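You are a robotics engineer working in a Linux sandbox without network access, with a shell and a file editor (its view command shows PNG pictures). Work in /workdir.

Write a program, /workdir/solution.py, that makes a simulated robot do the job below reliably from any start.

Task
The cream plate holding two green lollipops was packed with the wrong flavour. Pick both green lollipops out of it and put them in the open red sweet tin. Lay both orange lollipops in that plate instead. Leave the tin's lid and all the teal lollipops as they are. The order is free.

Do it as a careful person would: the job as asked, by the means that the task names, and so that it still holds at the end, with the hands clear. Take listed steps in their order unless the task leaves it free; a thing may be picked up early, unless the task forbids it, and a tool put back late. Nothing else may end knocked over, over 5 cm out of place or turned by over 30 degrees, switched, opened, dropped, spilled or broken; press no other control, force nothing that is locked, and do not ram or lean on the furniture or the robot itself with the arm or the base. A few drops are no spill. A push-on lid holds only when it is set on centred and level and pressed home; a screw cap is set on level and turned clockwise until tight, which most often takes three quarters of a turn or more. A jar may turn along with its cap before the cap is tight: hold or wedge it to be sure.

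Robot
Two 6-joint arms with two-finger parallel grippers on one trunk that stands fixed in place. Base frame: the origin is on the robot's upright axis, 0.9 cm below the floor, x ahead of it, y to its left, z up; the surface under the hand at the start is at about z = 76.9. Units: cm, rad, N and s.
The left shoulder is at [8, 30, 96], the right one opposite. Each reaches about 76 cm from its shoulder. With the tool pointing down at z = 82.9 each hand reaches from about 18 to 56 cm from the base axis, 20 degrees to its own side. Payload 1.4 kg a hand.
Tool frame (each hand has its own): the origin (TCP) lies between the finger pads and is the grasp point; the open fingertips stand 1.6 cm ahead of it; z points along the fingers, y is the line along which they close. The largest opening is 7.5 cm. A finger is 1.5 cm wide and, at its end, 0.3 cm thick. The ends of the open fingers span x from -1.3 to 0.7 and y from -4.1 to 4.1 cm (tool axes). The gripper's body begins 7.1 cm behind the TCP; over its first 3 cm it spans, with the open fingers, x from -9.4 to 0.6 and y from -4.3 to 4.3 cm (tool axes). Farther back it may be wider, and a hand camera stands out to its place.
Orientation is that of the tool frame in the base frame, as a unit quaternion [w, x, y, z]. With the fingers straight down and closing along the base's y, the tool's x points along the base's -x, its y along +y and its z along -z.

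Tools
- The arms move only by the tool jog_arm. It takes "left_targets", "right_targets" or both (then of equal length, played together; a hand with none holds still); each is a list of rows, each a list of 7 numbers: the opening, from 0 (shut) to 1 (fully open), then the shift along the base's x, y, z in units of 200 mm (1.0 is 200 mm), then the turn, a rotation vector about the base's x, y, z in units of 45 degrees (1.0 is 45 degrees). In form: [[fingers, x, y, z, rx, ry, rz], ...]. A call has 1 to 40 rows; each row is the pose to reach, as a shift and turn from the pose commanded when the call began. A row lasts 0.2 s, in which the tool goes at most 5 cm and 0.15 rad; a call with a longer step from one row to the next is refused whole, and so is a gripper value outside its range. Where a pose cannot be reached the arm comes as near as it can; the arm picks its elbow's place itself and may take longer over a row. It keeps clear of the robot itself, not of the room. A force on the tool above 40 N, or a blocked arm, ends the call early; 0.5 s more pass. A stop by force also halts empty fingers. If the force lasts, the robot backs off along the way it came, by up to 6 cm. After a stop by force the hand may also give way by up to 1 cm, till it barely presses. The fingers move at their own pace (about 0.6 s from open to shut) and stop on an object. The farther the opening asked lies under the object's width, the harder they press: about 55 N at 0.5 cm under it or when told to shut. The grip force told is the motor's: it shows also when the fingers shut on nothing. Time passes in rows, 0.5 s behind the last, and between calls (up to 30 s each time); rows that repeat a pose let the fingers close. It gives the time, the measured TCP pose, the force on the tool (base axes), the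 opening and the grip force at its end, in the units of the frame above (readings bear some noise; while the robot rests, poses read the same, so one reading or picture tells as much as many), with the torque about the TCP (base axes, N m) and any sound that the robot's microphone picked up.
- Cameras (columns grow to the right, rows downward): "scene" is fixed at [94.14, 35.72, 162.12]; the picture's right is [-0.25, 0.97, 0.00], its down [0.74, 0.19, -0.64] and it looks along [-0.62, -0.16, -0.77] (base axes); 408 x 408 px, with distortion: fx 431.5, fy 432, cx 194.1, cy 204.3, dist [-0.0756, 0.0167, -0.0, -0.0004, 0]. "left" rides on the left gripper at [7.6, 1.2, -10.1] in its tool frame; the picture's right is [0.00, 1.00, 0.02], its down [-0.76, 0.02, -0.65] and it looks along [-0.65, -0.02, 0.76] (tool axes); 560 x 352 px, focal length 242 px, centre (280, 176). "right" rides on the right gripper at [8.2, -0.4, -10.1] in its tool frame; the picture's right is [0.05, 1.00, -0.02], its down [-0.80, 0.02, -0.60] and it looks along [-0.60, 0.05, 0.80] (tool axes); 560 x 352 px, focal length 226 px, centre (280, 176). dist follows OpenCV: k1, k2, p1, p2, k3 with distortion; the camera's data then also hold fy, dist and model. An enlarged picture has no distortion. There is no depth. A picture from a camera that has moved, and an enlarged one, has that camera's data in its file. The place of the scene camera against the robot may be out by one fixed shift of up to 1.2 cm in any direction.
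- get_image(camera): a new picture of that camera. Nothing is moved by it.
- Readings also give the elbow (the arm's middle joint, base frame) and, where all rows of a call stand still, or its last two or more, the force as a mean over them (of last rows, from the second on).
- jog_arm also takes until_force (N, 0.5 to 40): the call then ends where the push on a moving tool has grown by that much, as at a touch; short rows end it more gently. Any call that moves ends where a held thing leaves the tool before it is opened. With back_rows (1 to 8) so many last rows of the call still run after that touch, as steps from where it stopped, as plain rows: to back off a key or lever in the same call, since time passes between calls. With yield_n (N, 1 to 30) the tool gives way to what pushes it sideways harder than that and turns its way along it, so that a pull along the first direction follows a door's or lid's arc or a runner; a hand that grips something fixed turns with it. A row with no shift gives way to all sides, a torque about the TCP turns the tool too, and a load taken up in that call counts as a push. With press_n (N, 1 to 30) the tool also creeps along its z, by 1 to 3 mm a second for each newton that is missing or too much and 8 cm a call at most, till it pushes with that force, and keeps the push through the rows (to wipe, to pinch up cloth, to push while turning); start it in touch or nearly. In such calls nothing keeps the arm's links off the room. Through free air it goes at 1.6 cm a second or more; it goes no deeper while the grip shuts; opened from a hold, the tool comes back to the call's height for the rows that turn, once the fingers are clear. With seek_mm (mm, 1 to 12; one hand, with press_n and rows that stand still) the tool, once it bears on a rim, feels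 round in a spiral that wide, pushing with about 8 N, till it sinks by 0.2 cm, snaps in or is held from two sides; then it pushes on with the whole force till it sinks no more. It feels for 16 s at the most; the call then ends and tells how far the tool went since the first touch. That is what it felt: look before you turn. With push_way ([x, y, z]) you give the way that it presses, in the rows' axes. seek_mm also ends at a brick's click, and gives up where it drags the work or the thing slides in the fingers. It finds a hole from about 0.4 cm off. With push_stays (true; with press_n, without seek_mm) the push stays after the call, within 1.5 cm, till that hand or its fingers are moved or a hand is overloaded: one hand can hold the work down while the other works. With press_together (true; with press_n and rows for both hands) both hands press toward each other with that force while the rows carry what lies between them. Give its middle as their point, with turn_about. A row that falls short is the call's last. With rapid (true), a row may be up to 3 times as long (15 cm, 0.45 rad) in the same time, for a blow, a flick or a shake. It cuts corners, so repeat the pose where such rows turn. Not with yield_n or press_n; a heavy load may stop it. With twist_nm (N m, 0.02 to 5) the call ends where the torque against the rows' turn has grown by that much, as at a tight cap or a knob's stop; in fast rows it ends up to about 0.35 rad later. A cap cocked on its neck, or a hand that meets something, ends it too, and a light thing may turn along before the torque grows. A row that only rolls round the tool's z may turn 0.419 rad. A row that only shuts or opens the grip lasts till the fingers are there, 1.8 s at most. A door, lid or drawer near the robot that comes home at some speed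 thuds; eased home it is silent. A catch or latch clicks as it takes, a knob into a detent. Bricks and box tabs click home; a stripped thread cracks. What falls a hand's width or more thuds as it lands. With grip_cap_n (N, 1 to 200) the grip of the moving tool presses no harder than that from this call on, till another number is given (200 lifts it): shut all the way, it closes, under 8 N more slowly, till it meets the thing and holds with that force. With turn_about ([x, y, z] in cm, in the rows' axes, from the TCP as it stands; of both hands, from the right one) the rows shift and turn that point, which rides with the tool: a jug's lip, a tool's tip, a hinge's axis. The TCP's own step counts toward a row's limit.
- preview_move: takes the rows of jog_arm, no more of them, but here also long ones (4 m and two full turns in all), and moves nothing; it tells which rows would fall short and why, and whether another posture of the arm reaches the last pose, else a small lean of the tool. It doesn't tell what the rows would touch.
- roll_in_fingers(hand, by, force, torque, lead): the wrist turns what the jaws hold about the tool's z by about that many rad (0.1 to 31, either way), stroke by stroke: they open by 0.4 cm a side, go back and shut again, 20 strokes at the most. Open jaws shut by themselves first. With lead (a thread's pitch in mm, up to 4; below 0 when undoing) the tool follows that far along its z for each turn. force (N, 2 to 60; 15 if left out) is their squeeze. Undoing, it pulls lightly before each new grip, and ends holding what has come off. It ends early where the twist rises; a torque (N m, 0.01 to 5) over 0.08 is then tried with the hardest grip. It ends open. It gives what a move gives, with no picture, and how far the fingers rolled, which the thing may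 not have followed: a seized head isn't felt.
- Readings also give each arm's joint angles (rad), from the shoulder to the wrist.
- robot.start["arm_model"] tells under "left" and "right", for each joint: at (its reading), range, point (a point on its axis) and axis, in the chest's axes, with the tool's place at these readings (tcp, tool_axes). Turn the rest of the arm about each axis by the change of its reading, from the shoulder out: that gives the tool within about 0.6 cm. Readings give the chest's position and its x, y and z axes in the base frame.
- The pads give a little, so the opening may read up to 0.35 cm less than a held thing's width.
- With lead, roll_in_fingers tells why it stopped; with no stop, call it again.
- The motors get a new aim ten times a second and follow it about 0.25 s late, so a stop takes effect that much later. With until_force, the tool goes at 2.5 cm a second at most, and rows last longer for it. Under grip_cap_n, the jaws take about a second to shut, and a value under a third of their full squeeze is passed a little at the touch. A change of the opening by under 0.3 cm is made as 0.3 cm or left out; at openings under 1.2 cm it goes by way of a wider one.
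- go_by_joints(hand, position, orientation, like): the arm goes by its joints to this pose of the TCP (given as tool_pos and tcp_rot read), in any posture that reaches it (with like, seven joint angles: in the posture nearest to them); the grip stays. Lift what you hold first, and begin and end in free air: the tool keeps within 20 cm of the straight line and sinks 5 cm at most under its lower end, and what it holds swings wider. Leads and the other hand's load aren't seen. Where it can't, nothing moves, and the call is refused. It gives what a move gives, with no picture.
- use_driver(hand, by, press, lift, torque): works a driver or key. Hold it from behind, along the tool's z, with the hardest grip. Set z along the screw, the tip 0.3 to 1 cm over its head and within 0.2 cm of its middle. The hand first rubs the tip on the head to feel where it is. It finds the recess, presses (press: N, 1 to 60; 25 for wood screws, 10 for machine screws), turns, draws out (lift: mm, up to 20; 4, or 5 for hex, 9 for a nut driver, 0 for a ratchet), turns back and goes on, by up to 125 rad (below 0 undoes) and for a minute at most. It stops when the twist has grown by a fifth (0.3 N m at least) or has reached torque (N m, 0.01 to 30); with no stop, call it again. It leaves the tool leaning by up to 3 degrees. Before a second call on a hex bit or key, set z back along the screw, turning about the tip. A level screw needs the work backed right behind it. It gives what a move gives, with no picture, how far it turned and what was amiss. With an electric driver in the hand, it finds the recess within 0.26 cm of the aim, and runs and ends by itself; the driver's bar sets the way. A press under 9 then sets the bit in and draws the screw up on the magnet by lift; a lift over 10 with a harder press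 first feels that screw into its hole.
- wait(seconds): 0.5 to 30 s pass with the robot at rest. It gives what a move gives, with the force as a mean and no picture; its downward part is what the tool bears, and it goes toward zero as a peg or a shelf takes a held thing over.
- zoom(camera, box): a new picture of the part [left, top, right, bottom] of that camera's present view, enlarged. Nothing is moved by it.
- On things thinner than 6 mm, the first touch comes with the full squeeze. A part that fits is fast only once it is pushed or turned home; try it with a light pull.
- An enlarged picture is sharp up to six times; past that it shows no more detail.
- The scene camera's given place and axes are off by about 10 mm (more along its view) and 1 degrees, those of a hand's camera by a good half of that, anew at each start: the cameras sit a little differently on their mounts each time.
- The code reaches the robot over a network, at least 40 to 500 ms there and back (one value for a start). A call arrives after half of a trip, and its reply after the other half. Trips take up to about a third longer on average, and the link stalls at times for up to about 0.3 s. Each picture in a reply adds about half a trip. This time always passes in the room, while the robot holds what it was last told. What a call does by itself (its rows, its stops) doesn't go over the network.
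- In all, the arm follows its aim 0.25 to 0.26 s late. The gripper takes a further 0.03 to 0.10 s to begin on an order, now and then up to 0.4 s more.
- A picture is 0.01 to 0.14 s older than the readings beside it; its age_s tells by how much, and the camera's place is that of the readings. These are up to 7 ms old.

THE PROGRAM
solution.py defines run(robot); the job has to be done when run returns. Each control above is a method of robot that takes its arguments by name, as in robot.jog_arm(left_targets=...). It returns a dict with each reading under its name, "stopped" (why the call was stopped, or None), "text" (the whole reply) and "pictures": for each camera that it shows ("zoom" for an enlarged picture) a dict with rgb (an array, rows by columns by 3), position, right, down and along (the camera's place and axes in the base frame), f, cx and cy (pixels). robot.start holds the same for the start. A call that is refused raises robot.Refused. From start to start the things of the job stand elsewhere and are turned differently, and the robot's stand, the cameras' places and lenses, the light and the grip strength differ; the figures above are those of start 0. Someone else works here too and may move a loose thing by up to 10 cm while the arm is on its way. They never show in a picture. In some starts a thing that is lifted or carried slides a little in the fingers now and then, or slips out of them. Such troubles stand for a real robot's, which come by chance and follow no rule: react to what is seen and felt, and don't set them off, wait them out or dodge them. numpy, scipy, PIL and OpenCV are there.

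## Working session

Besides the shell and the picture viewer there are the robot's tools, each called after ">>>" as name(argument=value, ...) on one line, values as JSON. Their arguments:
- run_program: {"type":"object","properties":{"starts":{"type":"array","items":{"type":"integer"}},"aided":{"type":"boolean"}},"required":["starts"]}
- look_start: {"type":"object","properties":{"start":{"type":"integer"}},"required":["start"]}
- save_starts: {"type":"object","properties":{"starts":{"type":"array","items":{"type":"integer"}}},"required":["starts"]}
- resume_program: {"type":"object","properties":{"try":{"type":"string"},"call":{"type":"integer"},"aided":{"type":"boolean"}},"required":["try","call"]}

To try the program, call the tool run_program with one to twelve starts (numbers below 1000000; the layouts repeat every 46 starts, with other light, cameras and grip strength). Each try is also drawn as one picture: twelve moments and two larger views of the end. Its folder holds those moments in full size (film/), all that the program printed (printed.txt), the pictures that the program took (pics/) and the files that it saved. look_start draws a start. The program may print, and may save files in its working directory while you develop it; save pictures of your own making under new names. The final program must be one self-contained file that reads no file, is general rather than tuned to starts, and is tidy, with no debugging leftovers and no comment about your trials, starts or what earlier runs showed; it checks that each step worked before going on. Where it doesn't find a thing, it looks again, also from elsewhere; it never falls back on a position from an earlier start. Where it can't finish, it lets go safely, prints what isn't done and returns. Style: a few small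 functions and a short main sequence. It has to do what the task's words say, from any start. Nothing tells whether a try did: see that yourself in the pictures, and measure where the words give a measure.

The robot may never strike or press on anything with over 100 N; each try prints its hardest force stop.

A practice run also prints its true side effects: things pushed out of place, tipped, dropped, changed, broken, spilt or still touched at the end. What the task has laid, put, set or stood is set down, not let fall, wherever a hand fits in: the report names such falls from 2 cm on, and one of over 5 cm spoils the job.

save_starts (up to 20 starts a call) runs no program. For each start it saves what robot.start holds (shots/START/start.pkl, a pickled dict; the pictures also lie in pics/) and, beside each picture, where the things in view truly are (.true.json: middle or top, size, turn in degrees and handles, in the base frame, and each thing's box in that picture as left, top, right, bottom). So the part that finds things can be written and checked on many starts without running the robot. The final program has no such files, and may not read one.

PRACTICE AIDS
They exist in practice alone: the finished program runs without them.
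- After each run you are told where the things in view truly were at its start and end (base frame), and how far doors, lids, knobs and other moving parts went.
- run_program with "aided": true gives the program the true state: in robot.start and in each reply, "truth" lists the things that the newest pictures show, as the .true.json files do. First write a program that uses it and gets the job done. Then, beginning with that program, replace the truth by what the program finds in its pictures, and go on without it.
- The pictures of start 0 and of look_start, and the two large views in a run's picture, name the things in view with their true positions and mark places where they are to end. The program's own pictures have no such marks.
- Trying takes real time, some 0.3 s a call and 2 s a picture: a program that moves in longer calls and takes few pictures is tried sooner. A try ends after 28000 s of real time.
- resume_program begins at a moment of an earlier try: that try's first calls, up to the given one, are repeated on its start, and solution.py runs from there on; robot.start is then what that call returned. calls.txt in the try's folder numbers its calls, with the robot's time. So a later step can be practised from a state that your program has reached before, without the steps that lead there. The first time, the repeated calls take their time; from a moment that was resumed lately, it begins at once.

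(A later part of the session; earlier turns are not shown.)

>>> run_program(starts=[30,3,14,34], aided=true)

```text
start 30: the program ran to its end; ended at 135 s after 106 calls; force stops 0; side effects: none; picture: runs/009_start30/film.png
truly, at the start (base frame, cm): lollipop middle [63.1, 1.4, 76.9], turned -27.0 degrees; lollipop middle [61.1, -3.4, 76.9], turned -22.0 degrees; lollipop middle [51.9, -19.8, 76.2], turned 59.0 degrees; plate middle [60.7, -0.4, 77.5], turned -112.0 degrees; lollipop middle [69.1, -23.6, 76.2], turned -16.0 degrees; sweet tin middle [60.3, 23.9, 79.8], turned -93.0 degrees
truly, at the end (base frame, cm): lollipop middle [63.7, 2.3, 76.8], turned -21.0 degrees; lollipop middle [61.5, -2.9, 76.8], turned -20.0 degrees; lollipop middle [57.4, -2.1, 77.8], turned 139.0 degrees; plate middle [61.6, 0.0, 77.5], turned -109.0 degrees; lollipop middle [63.3, 0.2, 77.6], turned -62.0 degrees; sweet tin middle [60.3, 23.9, 79.8], turned -93.0 degrees; lollipop middle [60.5, 25.2, 79.8], turned 137.0 degrees; lollipop middle [60.5, 22.5, 79.0], turned -138.0 degrees; lollipop middle [60.1, 24.6, 78.2], turned 157.0 degrees; lollipop middle [60.1, 23.1, 77.4], turned -158.0 degrees; lollipop middle [59.9, 23.9, 76.6], turned 177.0 degrees; lollipop gift pack middle [36.4, -69.4, 89.8], turned -50.0 degrees
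== 0 right [ 0. 25. 30.] c 42.5 relay
  touch True [0.3  0.31 2.71] F4.2 shut 2.02 F4.47 lift 0.0 t 0
no plan
== 1 right [ 0. 25. 20.] c 39.3 relay
  touch True [0.   0.16 1.97] F5.6 shut 1.54 F5.04 lift 0.0 t 1
no plan
== 2 right [  0.  10. -10.] c 1.3 
  touch True [0.02 0.06 0.73] F6.2 shut 0.51 F6.68 lift 0.14 t 2
  set True 2.03 [-0.11 -0.33  0.8 ] t6 | [-0.31 -0.23  0.7 ] y7 t0
== 3 right [ 0. 40. 20.] c 9.3 
  touch True [0.22 0.17 2.68] F4.1 shut 2.40 F3.68 lift 0.14 t 3
  set True 3.19 [ 0.81 -0.87  0.7 ] t4 | [-0.39 -0.87  0.8 ] y-17 t5

start 3: the program ran to its end; ended at 264 s after 223 calls; force stops 0; side effects: none; picture: runs/009_start3/film.png
truly, at the start (base frame, cm): lollipop middle [60.4, -1.4, 76.8], turned -12.0 degrees; tin top [60.9, 19.2, 76.2], turned -96.0 degrees; lollipop middle [59.3, -6.5, 76.8], turned -11.0 degrees; lollipop middle [44.7, -22.5, 76.2], turned 40.0 degrees; plate middle [58.4, -3.6, 77.5], turned -102.0 degrees; lollipop middle [59.5, -27.0, 76.2], turned 13.0 degrees; sweet tin middle [60.9, 19.2, 79.8], turned -96.0 degrees; lollipop middle [61.1, 20.5, 79.8], turned 134.0 degrees; lollipop middle [61.0, 17.8, 79.0], turned -141.0 degrees; lollipop middle [60.6, 18.4, 77.4], turned -161.0 degrees
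truly, at the end (base frame, cm): lollipop middle [61.8, 19.2, 80.6], turned -179.0 degrees; tin top [60.9, 19.2, 76.2], turned -96.0 degrees; lollipop middle [61.4, 19.2, 81.4], turned -179.0 degrees; lollipop middle [56.1, -4.8, 76.7], turned 136.0 degrees; plate middle [58.5, -3.3, 77.5], turned -101.0 degrees; lollipop middle [60.9, -1.3, 76.8], turned -34.0 degrees; sweet tin middle [60.9, 19.2, 79.8], turned -96.0 degrees; lollipop middle [61.5, 20.5, 79.8], turned 134.0 degrees; lollipop middle [61.2, 17.7, 79.0], turned -141.0 degrees; lollipop middle [60.9, 19.9, 78.2], turned 154.0 degrees; lollipop middle [60.6, 18.4, 77.4], turned -161.0 degrees; lollipop middle [60.5, 19.3, 76.6], turned 174.0 degrees; lollipop gift pack middle [31.7, -69.6, 85.8], turned -149.0 degrees
== 0 right [ 0. 30. 20.] c 6.6 relay
  touch True [0.22 0.17 0.71] F3.9 shut 0.35 F4.3 lift 0.16 t 1
  set True 0.66 [ 0.2 -0.2  0.1] t1 | [-0.2 -0.1  0. ] y4 t0
== 0 left [180.  18.   0.] c 0.6 
  touch True [-0.09  0.05  0.21] F5.7 shut 0.17 F6.77 lift 0.16 t 2
  set True 1.64 [0.57 0.   1.2 ] t1 | [ 0.57  0.1  -0.  ] y1 t0
== 1 right [ 0. 30. 10.] c 5.3 relay
  touch True [0.09 0.02 0.5 ] F2.8 shut 0.28 F3.69 lift 0.16 t 5
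  set True 0.54 [ 0.3 -0.1  0.1] t4 | [0.3 0.  0. ] y-1 t0
== 1 left [180.  18.   0.] c 0.7 
  touch True [-0.11 -0.01  0.2 ] F4.5 shut 0.16 F5.1 lift 0.16 t 2
  set True 0.16 [ 0.87  0.   -0.2 ] t1 | [0.87 0.   0.  ] y1 t0
== 2 right [  0.  10. -10.] c 0.5 
  touch True [0.   0.05 0.24] F5.6 shut 0.01 F6.45 lift 0.16 t 2
  set True 0.05 [ 0.39 -0.23  0.  ] t4 | [ 0.29 -0.13 -0.1 ] y-1 t4
== 3 right [ 0. 25. 10.] c 2.5 
  MOVED [ 59.5  -27.    76.2    0.23] [ 54.8  -23.8   76.2    0.28] 229.4
  touch True [0.01 0.07 0.41] F4.8 shut 0.20 F5.52 lift 0.16 t 3
  set True 0.76 [0.23 0.18 0.3 ] t10 | [0.13 0.08 0.  ] y-4 t3

start 14: the program ran to its end; ended at 170 s after 151 calls; force stops 0; side effects: none; picture: runs/009_start14/film.png
truly, at the start (base frame, cm): lollipop middle [50.2, -13.1, 77.5], turned -173.0 degrees; tin top [50.9, 11.3, 76.9], turned -93.0 degrees; lollipop middle [49.5, -7.9, 77.5], turned -172.0 degrees; lollipop middle [42.9, -27.8, 76.9], turned 74.0 degrees; plate middle [51.4, -10.3, 78.2], turned 98.0 degrees; lollipop middle [56.9, -30.8, 76.9], turned -147.0 degrees; sweet tin middle [50.9, 11.3, 80.5], turned -93.0 degrees; lollipop middle [51.1, 12.6, 80.5], turned 137.0 degrees; lollipop middle [51.1, 9.8, 79.7], turned -138.0 degrees; lollipop middle [50.7, 12.0, 78.9], turned 157.0 degrees; lollipop middle [50.7, 10.4, 78.1], turned -158.0 degrees; lid middle [74.3, 24.2, 78.7], turned -150.0 degrees
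truly, at the end (base frame, cm): lollipop middle [50.9, -13.1, 77.5], turned -175.0 degrees; tin top [50.9, 11.3, 76.9], turned -93.0 degrees; lollipop middle [50.2, -7.7, 77.3], turned -171.0 degrees; lollipop middle [48.3, -10.1, 77.8], turned 108.0 degrees; plate middle [51.2, -9.8, 78.2], turned 96.0 degrees; lollipop middle [56.8, -30.8, 76.9], turned -149.0 degrees; sweet tin middle [50.9, 11.3, 80.5], turned -93.0 degrees; lollipop middle [51.1, 12.6, 80.5], turned 137.0 degrees; lollipop middle [51.1, 9.8, 79.7], turned -138.0 degrees; lollipop middle [50.7, 12.0, 78.9], turned 157.0 degrees; lollipop middle [50.7, 10.4, 78.1], turned -158.0 degrees; lollipop middle [50.6, 11.3, 77.3], turned 177.0 degrees
== 0 left [180.  18. -20.] c 2.0 
  touch True [ 0.13 -0.2   1.81] F1.5 shut 1.39 F2.89 lift 0.0 t 2
== 0 left [180.  18. -20.] c 2.0 
  touch True [ 0.19 -0.16  2.19] F0.8 shut 1.71 F1.52 lift 0.0 t 1
== 1 left [180.  18. -10.] c 0.8 
  MOVED [49.5  -8.   77.5  -2.98] [50.   -8.3  77.3  -2.98] 67.0
  touch True [ 0.36 -0.32  1.31] F3.6 shut 1.42 F3.94 lift 0.0 t 0
== 1 left [180.  18. -10.] c 0.8 
  touch True [ 0.34 -0.14  1.31] F3.2 shut 1.53 F4.29 lift 0.0 t 1
== 2 right [180.   0.   0.] c 0.0 
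  MOVED [ 42.9  -27.8   76.9    1.29] [ 46.   -33.1   76.9    1.24] 100.4
  touch True [-0.08  0.04  0.01] F6.7 shut 0.00 F6.89 lift 0.16 t 1
  set True 0.68 [ 0.16 -0.54  0.5 ] t4 | [ 0.06 -0.54  0.3 ] y3 t6
== 3 right [180.  10.   0.] c 0.2 
  touch True [ 0.17 -0.06  0.75] F1.9 shut 0.47 F2.63 lift 0.0 t 0
== 3 right [180.  10.   0.] c 0.2 
  touch True [0.17 0.05 0.82] F0.8 shut 0.47 F1.56 lift 0.0 t 0

start 34: the program ran to its end; ended at 206 s after 173 calls; force stops 0; side effects: none; picture: runs/009_start34/film.png
truly, at the start (base frame, cm): lollipop middle [54.0, 23.6, 77.5], turned 11.0 degrees; tin top [40.2, 38.6, 76.9], turned -85.0 degrees; lollipop middle [55.1, 18.5, 77.5], turned 12.0 degrees; lollipop middle [37.1, -11.2, 76.9], turned 99.0 degrees; plate middle [53.1, 20.8, 78.2], turned -79.0 degrees; lollipop middle [49.7, -16.6, 76.9], turned 94.0 degrees; lollipop gift pack middle [41.4, -51.3, 82.5], turned -3.0 degrees; lollipop gift pack middle [41.5, -52.0, 90.5], turned 2.0 degrees; lollipop gift pack middle [41.5, -51.7, 86.5], turned -173.0 degrees; lollipop gift pack middle [41.4, -51.2, 78.5], turned -173.0 degrees; lollipop middle [40.2, 39.9, 80.5], turned 145.0 degrees; sweet tin middle [40.2, 38.6, 80.5], turned -85.0 degrees; lollipop middle [40.6, 37.2, 79.7], turned -130.0 degrees; lollipop middle [39.9, 39.3, 78.9], turned 165.0 degrees; lollipop middle [40.1, 37.7, 78.1], turned -150.0 degrees; lollipop middle [39.9, 38.6, 77.3], turned -175.0 degrees
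truly, at the end (base frame, cm): lollipop middle [39.7, 36.9, 80.4], turned 112.0 degrees; lollipop middle [39.0, 36.7, 81.1], turned 106.0 degrees; lollipop middle [51.0, 22.8, 77.5], turned 76.0 degrees; plate middle [53.5, 20.9, 78.2], turned -79.0 degrees; lollipop middle [56.4, 22.0, 77.5], turned 91.0 degrees; lollipop middle [40.7, 39.5, 81.2], turned 143.0 degrees; sweet tin middle [40.2, 38.6, 80.5], turned -85.0 degrees; lollipop middle [41.0, 37.3, 79.4], turned -134.0 degrees; lollipop middle [40.3, 39.4, 78.9], turned 163.0 degrees; lollipop gift pack middle [41.5, -52.0, 90.5], turned 2.0 degrees; lollipop middle [39.9, 38.6, 77.3], turned -175.0 degrees; lollipop gift pack middle [41.5, -51.7, 86.5], turned -173.0 degrees; lollipop gift pack middle [41.4, -51.3, 82.5], turned -3.0 degrees; lollipop gift pack middle [41.4, -51.2, 78.5], turned -173.0 degrees
== 0 left [ 0. 10.  0.] c 2.6 
  touch True [ 0.03  0.06 -0.09] F5.9 shut -0.14 F4.08 lift 0.17 t 2
  set True -0.31 [ 0.24  0.12 -0.2 ] t3 | [ 0.24 -0.08 -0.  ] y1 t12
== 1 left [  0.  10. -10.] c 3.0 
  MOVED [55.1  18.5  77.5   0.21] [54.8  20.1  77.3   0.35] 73.2
  touch True [0.13 0.23 0.38] F4.6 shut 0.16 F4.56 lift 0.17 t 2
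  set True -0.36 [ 0.54  0.02 -0.2 ] t4 | [ 0.74  0.62 -0.9 ] y13 t30
== 2 left [180.  10.   0.] c 0.1 
  touch True [ 0.03 -0.09  1.2 ] F1.1 shut 0.93 F1.24 lift 0.0 t 0
== 2 left [180.  10.   0.] c 0.1 
  touch True [ 0.3  -0.2   0.45] F2.3 shut 0.35 F2.18 lift 0.17 t 2
  set True 0.10 [-0.05  0.31  0.  ] t3 | [-0.05  0.31  0.  ] y0 t3
== 3 left [180.  25.  20.] c 2.4 
  touch True [-0.    0.03  0.92] F2.0 shut 0.55 F0.75 lift 0.17 t 1
  set True 0.51 [0.1 0.1 0. ] t0 | [0.1 0.1 0. ] y1 t4
```

```bash
cd /workdir; ls; ls dev runs; cat dev/core.py
```

```text
dev
pics
runs
shots
solution.py
start0
dev:
__pycache__
boxfit.py
col.py
core.py
kin.py
lib.py
m.png
m0.png
m1.png
m2.png
mont.py
mont2.py
plantest.py
reach.py
rect.py
sheet.py
truth.py
vis.py

runs:
003_start8
004_start8
005_start13
006_start26
007_start26
008_start0
008_start3
009_start14
009_start3
009_start30
009_start34
import numpy as np
import cv2
from scipy.spatial.transform import Rotation

UP = np.array([0.0, 0.0, 1.0])
DOWN = np.diag([-1.0, 1.0, -1.0])
UPPER, FORE, WRIST = 26.4, 25.2, 7.4
WRIST_POINT = np.array([-4.4, 0.0, -16.63])
TIP = np.array([0.1, 0.0, 1.6])
SHOULDER = {"left": np.array([6.0, 30.0, 96.0]), "right": np.array([6.0, -30.0, 96.0])}
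GRIP_AT = 2.9

def turn(order, *angles):
    a = np.stack(np.broadcast_arrays(*angles), -1).astype(float)
    return Rotation.from_euler(order, a.reshape(-1, len(order))).as_matrix().reshape(a.shape[:-1] + (3, 3))

def heading(yaw):
    return np.stack([np.cos(yaw), np.sin(yaw), np.zeros_like(yaw)], -1)

def hand_rotation(yaw, tilt, side):
    return turn("ZXY", yaw, side, -tilt) @ DOWN

def posture(hand, tip, R):
    """Swing, pitch, side and roll angle, and wrist radius, of the arm that puts its fingertips there."""
    w = tip + R @ (WRIST_POINT - TIP) - SHOULDER[hand]
    swing = np.arctan2(w[..., 1], w[..., 0])
    M = turn("Z", -swing) @ R @ DOWN
    pitch = np.arctan2(M[..., 0, 2], M[..., 2, 2])
    side = np.arcsin(np.clip(-M[..., 1, 2], -1, 1))
    roll = np.arctan2(M[..., 1, 0], M[..., 1, 1])
    return np.stack([swing, pitch, side, roll, np.hypot(w[..., 0], w[..., 1])], -1)

def farthest(tip_z, R, pitch):
    """Largest wrist radius that the elbow and the wrist's pitch joint allow."""
    h = tip_z + (R @ (WRIST_POINT - TIP))[..., 2] - 96.0 + WRIST * np.cos(pitch)
    stretched = np.sqrt(np.maximum(51.0 ** 2 - h ** 2, 0))
    rise = np.minimum(0.15 - pitch, np.arcsin(np.clip(h / 51.0, -1, 1)))
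    bent = np.sqrt(np.maximum(UPPER ** 2 - (h - FORE * np.sin(rise)) ** 2, 0)) + FORE * np.cos(rise)
    return 2.0 - WRIST * np.sin(pitch) + np.minimum(stretched, bent)

def spare_reach(hand, tip, R):
    q = posture(hand, tip, R)
    spare = farthest(tip[..., 2], R, q[..., 1]) - q[..., 4]
    return np.where((np.abs(q[..., 3]) < 1.98) & (q[..., 4] > 17), spare, -99.0)

class Arm:
    def __init__(self, robot, hand):
        self.robot, self.hand, self.gap = robot, hand, 7.5
        self.read(robot.start)
        self.aim, self.aim_R = self.tip, self.R

    def read(self, reply):
        self.reply = reply
        w, x, y, z = reply[self.hand + "_tcp_rot"]
        self.R = Rotation.from_quat([x, y, z, w]).as_matrix()
        self.tip = np.array(reply[self.hand + "_tool_pos"]) + self.R @ TIP
        self.opening = reply[self.hand + "_opening"]
        self.push = reply.get(self.hand + "_mean force", reply[self.hand + "_wrist_force"])[2]

    def play(self, tips, Rs, **options):
        start = self.aim - self.aim_R @ TIP
        rows = [[self.gap / 7.5, *((p - R @ TIP - start) / 20).tolist(),
                 *(Rotation.from_matrix(R @ self.aim_R.T).as_rotvec() / (np.pi / 4)).tolist()] for p, R in zip(tips, Rs)]
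        reply = self.robot.jog_arm(**{self.hand + "_targets": rows}, **options)
        self.read(reply)
        done = not reply["stopped"] and "out of reach" not in reply["text"]
        if not done: print('   NOT DONE', [l for l in reply['text'].split('\n') if not l.startswith(('left_','right_','chest','t:','right joints','left joints'))])
        self.aim, self.aim_R = (tips[-1], Rs[-1]) if done else (self.tip, self.R)
        return done

    def move(self, tip, R=None, step=3.5, **options):
        R = self.aim_R if R is None else R
        a, b = posture(self.hand, self.aim, self.aim_R), posture(self.hand, tip, R)
        far = np.linalg.norm(tip - self.aim) + 5 * np.abs(b - a)[1:4].sum()
        n = int(np.ceil(max(far / step, np.abs(b - a)[:4].sum() / 0.13, 1)))
        t = np.arange(1, n + 1) / n
        swing, pitch, side, roll, radius = (a + np.outer(t, b - a)).T
        Rs = turn("ZYX", swing, pitch, side) @ turn("Z", roll) @ DOWN
        z = self.aim[2] + t * (tip[2] - self.aim[2])
        radius = np.minimum(radius, farthest(z, Rs, pitch))
        tips = SHOULDER[self.hand] + radius[:, None] * heading(swing) - Rs @ (WRIST_POINT - TIP)
        tips[:, 2] = z
        k = 40 if step < 1 else 20
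        return all(self.play(tips[i:i + k], Rs[i:i + k], **options) for i in range(0, n, k))

    def touch_down(self, tip, below=1.5, press=0.55):
        self.move(tip + 1.2 * UP, step=2)
        lag = self.tip - self.aim
        self.trace = [(round(lag[2],2), self.push)]
        aim = tip - lag + 0.9 * UP
        while self.tip[2] > tip[2] - below:
            if not self.move(aim, step=0.6): return False
            self.trace.append((round(self.tip[2]-tip[2],2), round(self.tip[2] - self.aim[2] - lag[2],2), self.push))
            if self.tip[2] - self.aim[2] - lag[2] > press:
                return True
            aim = aim - 0.4 * UP
        return False

    def grip(self, gap):
        self.gap = gap
        self.play([self.aim] * 2, [self.aim_R] * 2)

HULL = np.array([(8.3, 0, -10.2, 2.0), (4, 0, -11, 1.5)]
                + [(x, y, -7.1, 0.8) for x in (-9.4, -4.4, 0.6) for y in (-4.5, 0, 4.5)]
                + [(x * s, y * (0.8 + 2.8 * s), 1.6 - 8.7 * s, 0.0) for x in (-8, 0.7) for y in (-1, 1) for s in (0.35, 0.55, 0.75)])

def clearance(world, tip, R):
    p = tip[..., None, :] + np.einsum("...ij,kj->...ki", R, HULL[:, :3] - TIP)
    z = p[..., 2] - world["table"]
    r = np.linalg.norm(p[..., :2] - world["plate"][:2], axis=-1)
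    plate = np.maximum(r - 12, z - np.interp(r, [5.5, 8, 12], [0.4, 2.1, 3.4]))
    r = np.linalg.norm(p[..., :2] - world["tin"][:2], axis=-1)
    tin = np.maximum(np.abs(r - 7.2), z - 8)
    return (np.minimum(z, np.minimum(plate, tin)) - HULL[:, 3]).min(-1)

LEANS = np.radians([(flip, tilt, side) for flip in (0, 180) for tilt in (0, 10, 18, 25, 30, 35, 40, 45)
                    for side in (-45, -38, -30, -20, -10, 0, 10, 20, 30, 38, 45)])
LEAN_COST = (LEANS[:, 1] / 0.5) ** 2 + (LEANS[:, 2] / 0.4) ** 2 + (np.hypot(LEANS[:, 1], LEANS[:, 2]) / 0.62) ** 6
_d = np.abs(LEANS[:, None] - LEANS[None])
MISMATCH = (_d[..., 1] / 0.17) ** 2 + (_d[..., 2] / 0.24) ** 2 + 100 * ((_d[..., 0] > 0) | (_d[..., 1] > 0.27) | (_d[..., 2] > 0.36))

def pose_costs(world, hand, poses, lift):
    """poses (n,4) lollipop poses -> (n, leans)"""
    R = hand_rotation(poses[:, 3, None] + LEANS[:, 0], LEANS[:, 1], LEANS[:, 2])
    tip = np.broadcast_to(grip_point(poses)[:, None], R.shape[:-1])
    spare = np.minimum(spare_reach(hand, tip, R), spare_reach(hand, tip + lift * UP, R))
    cost = np.full(spare.shape, 100.0)
    ok = spare > 0
    room = clearance(world, tip[ok], R[ok])
    cost[ok] = 0.15 * np.maximum(0, 2.5 - spare[ok]) ** 2 + 1.5 * np.maximum(0, 1.5 - room) ** 2 + 100 * (room < -0.3)
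    return cost

def grip_point(pose):
    return pose[..., :3] + GRIP_AT * heading(pose[..., 3]) - 0.4 * UP

def place_costs(world, hand, spots):
    """(spot, lean used) cost"""
    return pose_costs(world, hand, spots[:, :4], 5.5 if spots[0, 2] > world['table'] + 3 else 1.5) + spots[:, 4, None] + 0.1 * LEAN_COST

def plan(world, hands, poses, spots):
    """cost[pose, hand, lean] of taking a lollipop to one of the spots"""
    return np.stack([pose_costs(world, h, poses, 1.5) + LEAN_COST + (MISMATCH + place_costs(world, h, spots).min(0)).min(1) for h in hands], 1)

def plan_place(world, hand, lean, spots):
    cost = place_costs(world, hand, spots) + MISMATCH[lean]
    i, j = np.unravel_index(cost.argmin(), cost.shape)
    return cost[i, j], spots[i, :4], hand_rotation(spots[i, 3] + LEANS[j, 0], *LEANS[j, 1:])

def overlap(poses, other):
    cost = 0
    for s, r in ((-2.25, 3.1), (2.5, 1.6), (4.8, 0.8)):
        for t, q in ((-2.25, 3.1), (2.5, 0.5), (4.8, 0.5)):
            d = poses[:, :3] + s * heading(poses[:, 3]) - other[:3] - t * heading(other[3])
            cost = cost + np.maximum(0, r + q - np.hypot(d[:, 0], d[:, 1])) ** 2
    return cost

def tin_spots(world, height):
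    yaw = np.radians(np.arange(0, 360, 10.0))
    mid = world["tin"] * [1, 1, 0] + (world["table"] + height + 0.4) * UP + 0.37 * heading(yaw)
    off = np.abs(np.angle(np.exp(1j * (yaw - world["pile_yaw"]))))
    return np.column_stack([mid, yaw, np.minimum((off / 0.6) ** 2, 20)])

def plate_spots(world, others):
    y, yaw = [g.ravel() for g in np.meshgrid([-2.8, 0, 2.8], np.radians(np.arange(0, 360, 15.0)))]
    mid = world["plate"] * [1, 1, 0] + (world["table"] + 1.0) * UP + 1.0 * heading(yaw) + y[:, None] * heading(yaw + np.pi / 2)
    poses = np.column_stack([mid, yaw])
    cost = 0.4 * sum(overlap(poses, o) for o in others) if len(others) else 2.0 * (y == 0)
    return np.column_stack([poses, np.minimum(cost, 10)])

def table_spots(world, hands, others, goal):
    xy = np.array([(x, y) for x in (0, 4, 8) for y in range(-32, 33, 4)], float) + [max(38, min([world["plate"][0] - 8, world["tin"][0]] + [o[0] for o in others]) - 4), 0]
    room = np.min([np.linalg.norm(xy - p[:2], axis=1) - r for p, r in [(world["plate"], 19), (world["tin"], 15)] + [(o, 11.5) for o in others]], 0)
    xy = xy[room > 0]
    xy = xy[np.argsort(np.linalg.norm(xy - goal[:, :2].mean(0), axis=1) + 0.5 * np.abs(xy[:, 1]))[:8]]
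    poses = np.array([(x, y, world["table"] + 0.4, yaw) for x, y in xy for yaw in np.radians(np.arange(0, 360, 20))])
    return np.column_stack([poses, 2.5 + plan(world, hands, poses, goal).min((1, 2))])
```

```bash
cd /workdir; cat solution.py; cat dev/vis.py dev/truth.py dev/lib.py dev/sheet.py
```

```text
import sys, pickle; sys.path.insert(0,'/workdir/dev')
from core import *
from vis import View
from lib import near
np.set_printoptions(precision=2,suppress=True)
D=np.radians
PARK={'left':np.array([27.,28,100]),'right':np.array([27.,-28,100])}
def run(robot):
    arms={h:Arm(robot,h) for h in PARK}; log=[]; H=list(arms)
    def shot(tag,A,cam,box=None,**kw):
        r=robot.get_image(camera=cam) if box is None else robot.zoom(camera=cam,box=box)
        log.append(dict(tag=tag,hand=A.hand,tip=A.tip,R=A.R,opening=A.opening,pic=r['pictures'][cam if box is None else 'zoom'],truth=r['truth'],**kw))
        for t in r['truth']:
            if t['name'] in('plate','sweet tin') and t['centre'][0]<85: W['plate' if t['name']=='plate' else 'tin']=np.array(t['centre'])
        return r['truth']
    def park(A):
        A.gap=7.5; A.move(np.r_[A.aim[:2],max(A.aim[2],90)]); A.move(PARK[A.hand],hand_rotation(0,0,0))
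    W=dict(pile_yaw=np.pi)
    for A in arms.values():
        A.move(np.r_[A.aim[:2],max(A.aim[2],95)]); A.move(PARK[A.hand]+[20,0,12],hand_rotation(0,1.15,0)); shot('open',A,A.hand); A.grip(0); shot('shut',A,A.hand); park(A)
    T=shot('survey',A,'scene'); V=View(log[-1]['pic'])
    W['table']=[t for t in T if t['name']=='plate'][0]['foot_top_z'][0]
    d=lambda t,k:np.hypot(*(np.array(t['centre'])-W[k])[:2])
    L=[t for t in T if t['name']=='lollipop' and t['centre'][0]<85]
    todo=[t for t in L if d(t,'plate')<10]+[t for t in L if d(t,'plate')>10 and d(t,'tin')>7]
    for c in [W['plate'],W['tin']]+[t['centre'] for t in todo[2:]]:
        u,v=V.project(np.array(c)); shot('zoom',A,'scene',box=[int(np.clip(x,0,408)) for x in(u-45,v-45,u+45,v+45)],at=np.array(c))
    pose=lambda t:np.array(t['centre']+[D(t['yaw'])]); others=[]; last=None; todo=[pose(t) for t in todo]
    for k,P in enumerate(todo):
      for stage in range(2):
        goal=lambda:tin_spots(W,4.4+0.8*k) if k<2 else plate_spots(W,others)
        C=plan(W,H,P[None],goal())[0]; T=None
        if C.min()>4 and not stage:
            T=table_spots(W,H,todo[k+1:],goal()); C2=plan(W,H,P[None],T)[0]
            if C2.min()<C.min(): C=C2
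            else: T=None
        spots=lambda:goal() if T is None else T
        h,l=np.unravel_index(C.argmin(),C.shape); h=H[h]; lean=LEANS[l]
        if C.min()>50: print('no plan'); break
        A=arms[h]; print('==',k,h,np.degrees(lean),'c %.1f'%C.min(),'relay'*(T is not None))
        if last not in(None,A): park(last)
        last=A; A.gap=7.5; G=lambda:grip_point(P); R=hand_rotation(P[3]+lean[0],*lean[1:])
        eye=lambda hgt:P[:3]-hgt*R[:,2]*[1,1,0]+(hgt+3.75*abs(R[2,1]))*UP
        A.move(np.r_[A.aim[:2],max(A.aim[2],W['table']+12)]); A.move(np.r_[eye(7)[:2],W['table']+12],R)
        for hgt in (7,3):
            A.move(eye(hgt),R); t=near(shot('look%d'%hgt,A,h,k=k,lean=lean,P=P),P[:2]); Q=pose(t)
            if np.linalg.norm((Q-P)[:3])>1.5: print('  MOVED',P,Q,A.reply['t'])
            P=Q; R=hand_rotation(P[3]+lean[0],*lean[1:])
        A.gap=2.6; drop=1.3*abs(R[2,1]); A.move(G()+(3+drop)*UP,R)
        ok=A.touch_down(G()+(drop+0.5*np.sin(lean[1]))*UP); s=f'  touch {ok} {A.tip-G()} F{A.push}'; t=near(shot('down',A,h,k=k,lean=lean,P=P),P[:2])
        if np.linalg.norm((pose(t)-P)[:3])>0.5: print('  MOVED',P,pose(t),A.reply['t'])
        A.gap=0; A.move(A.aim-(0.3+drop)*UP); A.grip(0); s+=f' shut {A.tip[2]-G()[2]:.2f} F{A.push}'
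        A.move(G()+4*UP,step=2); t=near(shot('held',A,h,k=k,lean=lean,P=P),P[:2]); print(s,'lift',A.opening,'t',t['tilt'])
        if A.opening<0.05: P=pose(t); continue
        high=W['table']+(10.5 if k<2 else 7)
        A.move(np.r_[A.aim[:2],high]); c,sp,R=plan_place(W,h,l,spots()); g=grip_point(sp)
        A.move(np.r_[g[:2],high],R); old=dict(W); t=near(shot('over',A,h,k=k,lean=lean,P=sp),sp[:2])
        if np.linalg.norm(old['tin']-W['tin'])+np.linalg.norm(old['plate']-W['plate'])>0.5:
            print('  DEST MOVED',old,W,A.reply['t']); c,sp,R=plan_place(W,h,l,spots()); g=grip_point(sp); A.move(np.r_[g[:2],high],R)
        if A.opening<0.05: print('  LOST',t); continue
        ok=A.touch_down(g+0.5*UP,below=2,press=0.45); X=shot('set',A,h,k=k,lean=lean,P=sp); mid=sp[:3]
        top=lambda T:max((t for t in T if t['name']=='lollipop' and np.hypot(*(t['centre']-mid)[:2])<2.6),key=lambda t:t['centre'][2],default=dict(centre=[0,0,0],yaw=0,tilt=0))
        t=top(X); s=f"  set {ok} {A.tip[2]-g[2]:.2f} {t['centre']-mid} t{t['tilt']}"
        A.move(A.aim+0.5*UP); A.grip(1.6); A.move(np.r_[g[:2],high],step=2); t=top(shot('after',A,h,k=k,lean=lean,P=sp)); print(s,f"| {t['centre']-mid} y{(t['yaw']-np.degrees(sp[3])+180)%360-180:.0f} t{t['tilt']}")
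        P=pose(t)
        if T is None:
            if k>=2: others.append(sp)
            break
    park(last); shot('end',A,'scene'); V=View(log[-1]['pic'])
    for c in [W['plate'],W['tin']]:
        u,v=V.project(np.array(c)); shot('endzoom',A,'scene',box=[int(np.clip(x,0,408)) for x in(u-45,v-45,u+45,v+45)],at=np.array(c))
    pickle.dump(log,open('log.pkl','wb'))
import numpy as np, cv2
from core import UP, heading

class View:
    def __init__(self, picture):
        self.rgb = np.ascontiguousarray(picture["rgb"][..., :3]).astype(np.float32) / 255
        self.position = np.array(picture["position"], float)
        self.axes = np.array([picture["right"], picture["down"], picture["along"]], float)
        self.focal = np.array([picture["f"], picture.get("fy", picture["f"])])
        self.centre = np.array([picture["cx"], picture["cy"]]) - 0.5
        self.dist = picture.get("dist", np.zeros(5))

    def project(self, points):
        q = (points - self.position) @ self.axes.T
        xy = q[..., :2] / np.maximum(q[..., 2:], 1e-3)
        r2 = np.minimum((xy ** 2).sum(-1, keepdims=True), 1.5)
        return xy * (1 + self.dist[0] * r2 + self.dist[1] * r2 ** 2) * self.focal + self.centre

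    def sample(self, points, image=None):
        image = self.rgb if image is None else image
        uv = np.clip(self.project(points), -9, 9999).astype(np.float32).reshape(-1, points.shape[-2], 2)
        out = cv2.remap(image, uv, None, cv2.INTER_LINEAR, borderMode=cv2.BORDER_CONSTANT, borderValue=[np.nan] * 4)
        return out.reshape(points.shape[:-1] + image.shape[2:])

def grid(pose, half_x, half_y, step):
    x, y = np.meshgrid(np.arange(-half_x, half_x + step / 2, step), np.arange(-half_y, half_y + step / 2, step))
    return pose[:3] + x[..., None] * heading(pose[3]) + y[..., None] * heading(pose[3] + np.pi / 2)
import pickle, json, numpy as np
def load(s): return pickle.load(open(f'/workdir/shots/{s}/start.pkl','rb'))
def things(s):
    T={}
    for c in ('scene','left','right'):
        for t in json.load(open(f'/workdir/shots/{s}/pics/000_{c}.true.json'))['things']:
            if 'centre' in t: T[(t['name'],tuple(t['centre']))]=t
    return list(T.values())
def sort(T):
    plate=[t for t in T if t['name']=='plate'][0]; tin=[t for t in T if t['name']=='sweet tin'][0]
    d=lambda a,b:np.hypot(a['centre'][0]-b['centre'][0],a['centre'][1]-b['centre'][1])
    L=[t for t in T if t['name']=='lollipop']
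    return dict(plate=plate,tin=tin,green=[t for t in L if d(t,plate)<10],orange=[t for t in L if d(t,plate)>10 and d(t,tin)>7],teal=[t for t in L if d(t,tin)<7],packs=[t for t in T if 'pack' in t['name']],table=plate['foot_top_z'][0])
import numpy as np, cv2, pickle
from scipy.spatial.transform import Rotation as Ro
np.set_printoptions(precision=2,suppress=True,linewidth=160)
UP=np.array([0,0,1.])
DOWN=np.diag([-1.,1,-1])
def rot(axis,a): return Ro.from_rotvec(np.array(axis,float)*a).as_matrix()
def wrist_rot(az,tilt,side,roll):
    return Ro.from_euler('ZYXZ'[:3],[az,-tilt,side]).as_matrix()@rot(UP,roll)@DOWN
def ik(hand,p,R):
    W=p+R@np.array([-4.4,0,-16.63])-np.array([6,30 if hand=='left' else -30,96])
    az=np.arctan2(W[1],W[0])
    M=rot(UP,-az)@R@DOWN
    pitch,side,roll=Ro.from_matrix(M).as_euler('YXZ')
    tilt=-pitch
    r=np.hypot(W[0],W[1])-2-7.4*np.sin(tilt); h=W[2]+7.4*np.cos(tilt)
    d=np.hypot(r,h)
    c=np.clip((26.4**2+d*d-25.22**2)/(2*26.4*d),-1,1)
    up=np.arctan2(h,r)+np.arccos(c)
    fore=np.arctan2(h-26.4*np.sin(up),r-26.4*np.cos(up))
    return np.array([az,tilt,side,roll]),d,fore+np.pi/2-tilt-0.24
def tool(yaw,tilt=0):
    return rot(UP,yaw)@rot([0,1,0],-tilt)@DOWN
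class Arm:
    def __init__(s,robot,hand):
        s.robot=robot; s.hand=hand; s.take(robot.start); s.cp,s.cR=s.p.copy(),s.R.copy(); s.grip=1.0
    def take(s,r):
        s.r=r; q=r[s.hand+'_tcp_rot']
        s.p=np.array(r[s.hand+'_tool_pos']); s.R=Ro.from_quat(list(q[1:])+[q[0]]).as_matrix()
        s.opening=r[s.hand+'_opening']; s.force=np.array(r[s.hand+'_wrist_force'])
    def rows(s,poses,**kw):
        rows=[[float(g),*((p-s.cp)/20).tolist(),*(Ro.from_matrix(R@s.cR.T).as_rotvec()/(np.pi/4)).tolist()] for g,p,R in poses]
        r=s.robot.jog_arm(**{s.hand+'_targets':rows},**kw); s.take(r)
        if r['stopped']:
            print('STOP',r['stopped']); s.cp,s.cR=s.p.copy(),s.R.copy()
        else: s.cp,s.cR=poses[-1][1].copy(),poses[-1][2].copy()
        return r
    def move(s,p,R=None,grip=None,step=4.,hold=0,**kw):
        p=np.array(p,float); R=s.cR if R is None else R
        if grip is not None: s.grip=grip
        a0,a1=ik(s.hand,s.cp,s.cR)[0],ik(s.hand,p,R)[0]
        n=max(1,int(np.ceil(max(np.linalg.norm(p-s.cp)/step,np.abs(a1-a0).sum()/0.14))))
        poses=[(s.grip,s.cp+(p-s.cp)*t,wrist_rot(*(a0+(a1-a0)*t))) for t in np.arange(1,n+1)/n]
        poses+=[poses[-1]]*hold
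        for i in range(0,len(poses),20): r=s.rows(poses[i:i+20],**kw)
        return r
    def say(s,tag):
        print(f"{tag} t={s.r['t']} p={s.p} p-cmd={s.p-s.cp} rot-cmd={np.degrees(Ro.from_matrix(s.R@s.cR.T).as_rotvec())} F={s.force} open={s.opening} gf={s.r[s.hand+'_finger_force']}", s.r.get('sound',''))
def near(truth,xy,name='lollipop'):
    return min((t for t in truth if t['name']==name),key=lambda t:np.hypot(*(np.array(t['centre'][:2])-xy[:2])))
import sys,glob,cv2,numpy as np
d=sys.argv[1]; pat=sys.argv[2] if len(sys.argv)>2 else '*'
fs=sorted(glob.glob(f'{d}/pics/{pat}.png'))
if len(sys.argv)>3: fs=eval('fs'+sys.argv[3])
cols=int(sys.argv[4]) if len(sys.argv)>4 else 4
w=1600//cols; h=w*352//560
ims=[]
for f in fs:
    im=cv2.imread(f); k=min(w/im.shape[1],h/im.shape[0]); im=cv2.resize(im,None,fx=k,fy=k,interpolation=cv2.INTER_AREA)
    o=np.zeros((h,w,3),np.uint8); o[:im.shape[0],:im.shape[1]]=im[:h,:w]
    cv2.putText(o,f.split('/')[-1][:-4],(3,15),0,0.5,(0,255,255),1); ims.append(o)
while len(ims)%cols: ims.append(np.zeros_like(ims[0]))
cv2.imwrite('/workdir/dev/m.png',np.vstack([np.hstack(ims[i:i+cols]) for i in range(0,len(ims),cols)]))
```

```bash
cd /workdir; cat runs/009_start30/printed.txt; cat runs/009_start14/printed.txt; ls runs/009_start3/pics; python3 dev/sheet.py runs/009_start3 '*' '[0:20]' 4
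```

```text
== 0 right [ 0. 25. 30.] c 42.5 relay
  touch True [0.3  0.31 2.71] F4.2 shut 2.02 F4.47 lift 0.0 t 0
no plan
== 1 right [ 0. 25. 20.] c 39.3 relay
  touch True [0.   0.16 1.97] F5.6 shut 1.54 F5.04 lift 0.0 t 1
no plan
== 2 right [  0.  10. -10.] c 1.3 
  touch True [0.02 0.06 0.73] F6.2 shut 0.51 F6.68 lift 0.14 t 2
  set True 2.03 [-0.11 -0.33  0.8 ] t6 | [-0.31 -0.23  0.7 ] y7 t0
== 3 right [ 0. 40. 20.] c 9.3 
  touch True [0.22 0.17 2.68] F4.1 shut 2.40 F3.68 lift 0.14 t 3
  set True 3.19 [ 0.81 -0.87  0.7 ] t4 | [-0.39 -0.87  0.8 ] y-17 t5
== 0 left [180.  18. -20.] c 2.0 
  touch True [ 0.13 -0.2   1.81] F1.5 shut 1.39 F2.89 lift 0.0 t 2
== 0 left [180.  18. -20.] c 2.0 
  touch True [ 0.19 -0.16  2.19] F0.8 shut 1.71 F1.52 lift 0.0 t 1
== 1 left [180.  18. -10.] c 0.8 
  MOVED [49.5  -8.   77.5  -2.98] [50.   -8.3  77.3  -2.98] 67.0
  touch True [ 0.36 -0.32  1.31] F3.6 shut 1.42 F3.94 lift 0.0 t 0
== 1 left [180.  18. -10.] c 0.8 
  touch True [ 0.34 -0.14  1.31] F3.2 shut 1.53 F4.29 lift 0.0 t 1
== 2 right [180.   0.   0.] c 0.0 
  MOVED [ 42.9  -27.8   76.9    1.29] [ 46.   -33.1   76.9    1.24] 100.4
  touch True [-0.08  0.04  0.01] F6.7 shut 0.00 F6.89 lift 0.16 t 1
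  set True 0.68 [ 0.16 -0.54  0.5 ] t4 | [ 0.06 -0.54  0.3 ] y3 t6
== 3 right [180.  10.   0.] c 0.2 
  touch True [ 0.17 -0.06  0.75] F1.9 shut 0.47 F2.63 lift 0.0 t 0
== 3 right [180.  10.   0.] c 0.2 
  touch True [0.17 0.05 0.82] F0.8 shut 0.47 F1.56 lift 0.0 t 0
000_left.json
000_left.png
000_right.json
000_right.png
000_scene.json
000_scene.png
003_left.json
003_left.png
006_left.json
006_left.png
012_right.json
012_right.png
015_right.json
015_right.png
018_scene.json
018_scene.png
019_zoom.json
019_zoom.png
020_zoom.json
020_zoom.png
021_zoom.json
021_zoom.png
022_zoom.json
022_zoom.png
027_right.json
027_right.png
029_right.json
029_right.png
038_right.json
038_right.png
043_right.json
043_right.png
047_right.json
047_right.png
054_right.json
054_right.png
059_right.json
059_right.png
067_left.json
067_left.png
069_left.json
069_left.png
078_left.json
078_left.png
083_left.json
083_left.png
089_left.json
089_left.png
093_left.json
093_left.png
098_left.json
098_left.png
105_right.json
105_right.png
108_right.json
108_right.png
117_right.json
117_right.png
122_right.json
122_right.png
125_right.json
125_right.png
133_right.json
133_right.png
138_right.json
138_right.png
145_left.json
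145_left.png
147_left.json
147_left.png
156_left.json
156_left.png
161_left.json
161_left.png
166_left.json
166_left.png
174_left.json
174_left.png
179_left.json
179_left.png
186_right.json
186_right.png
188_right.json
188_right.png
197_right.json
197_right.png
201_right.json
201_right.png
204_right.json
204_right.png
213_right.json
213_right.png
217_right.json
217_right.png
222_right.json
222_right.png
224_right.json
224_right.png
233_right.json
233_right.png
237_right.json
237_right.png
240_right.json
240_right.png
247_right.json
247_right.png
251_right.json
251_right.png
255_scene.json
255_scene.png
256_zoom.json
256_zoom.png
257_zoom.json
257_zoom.png
```

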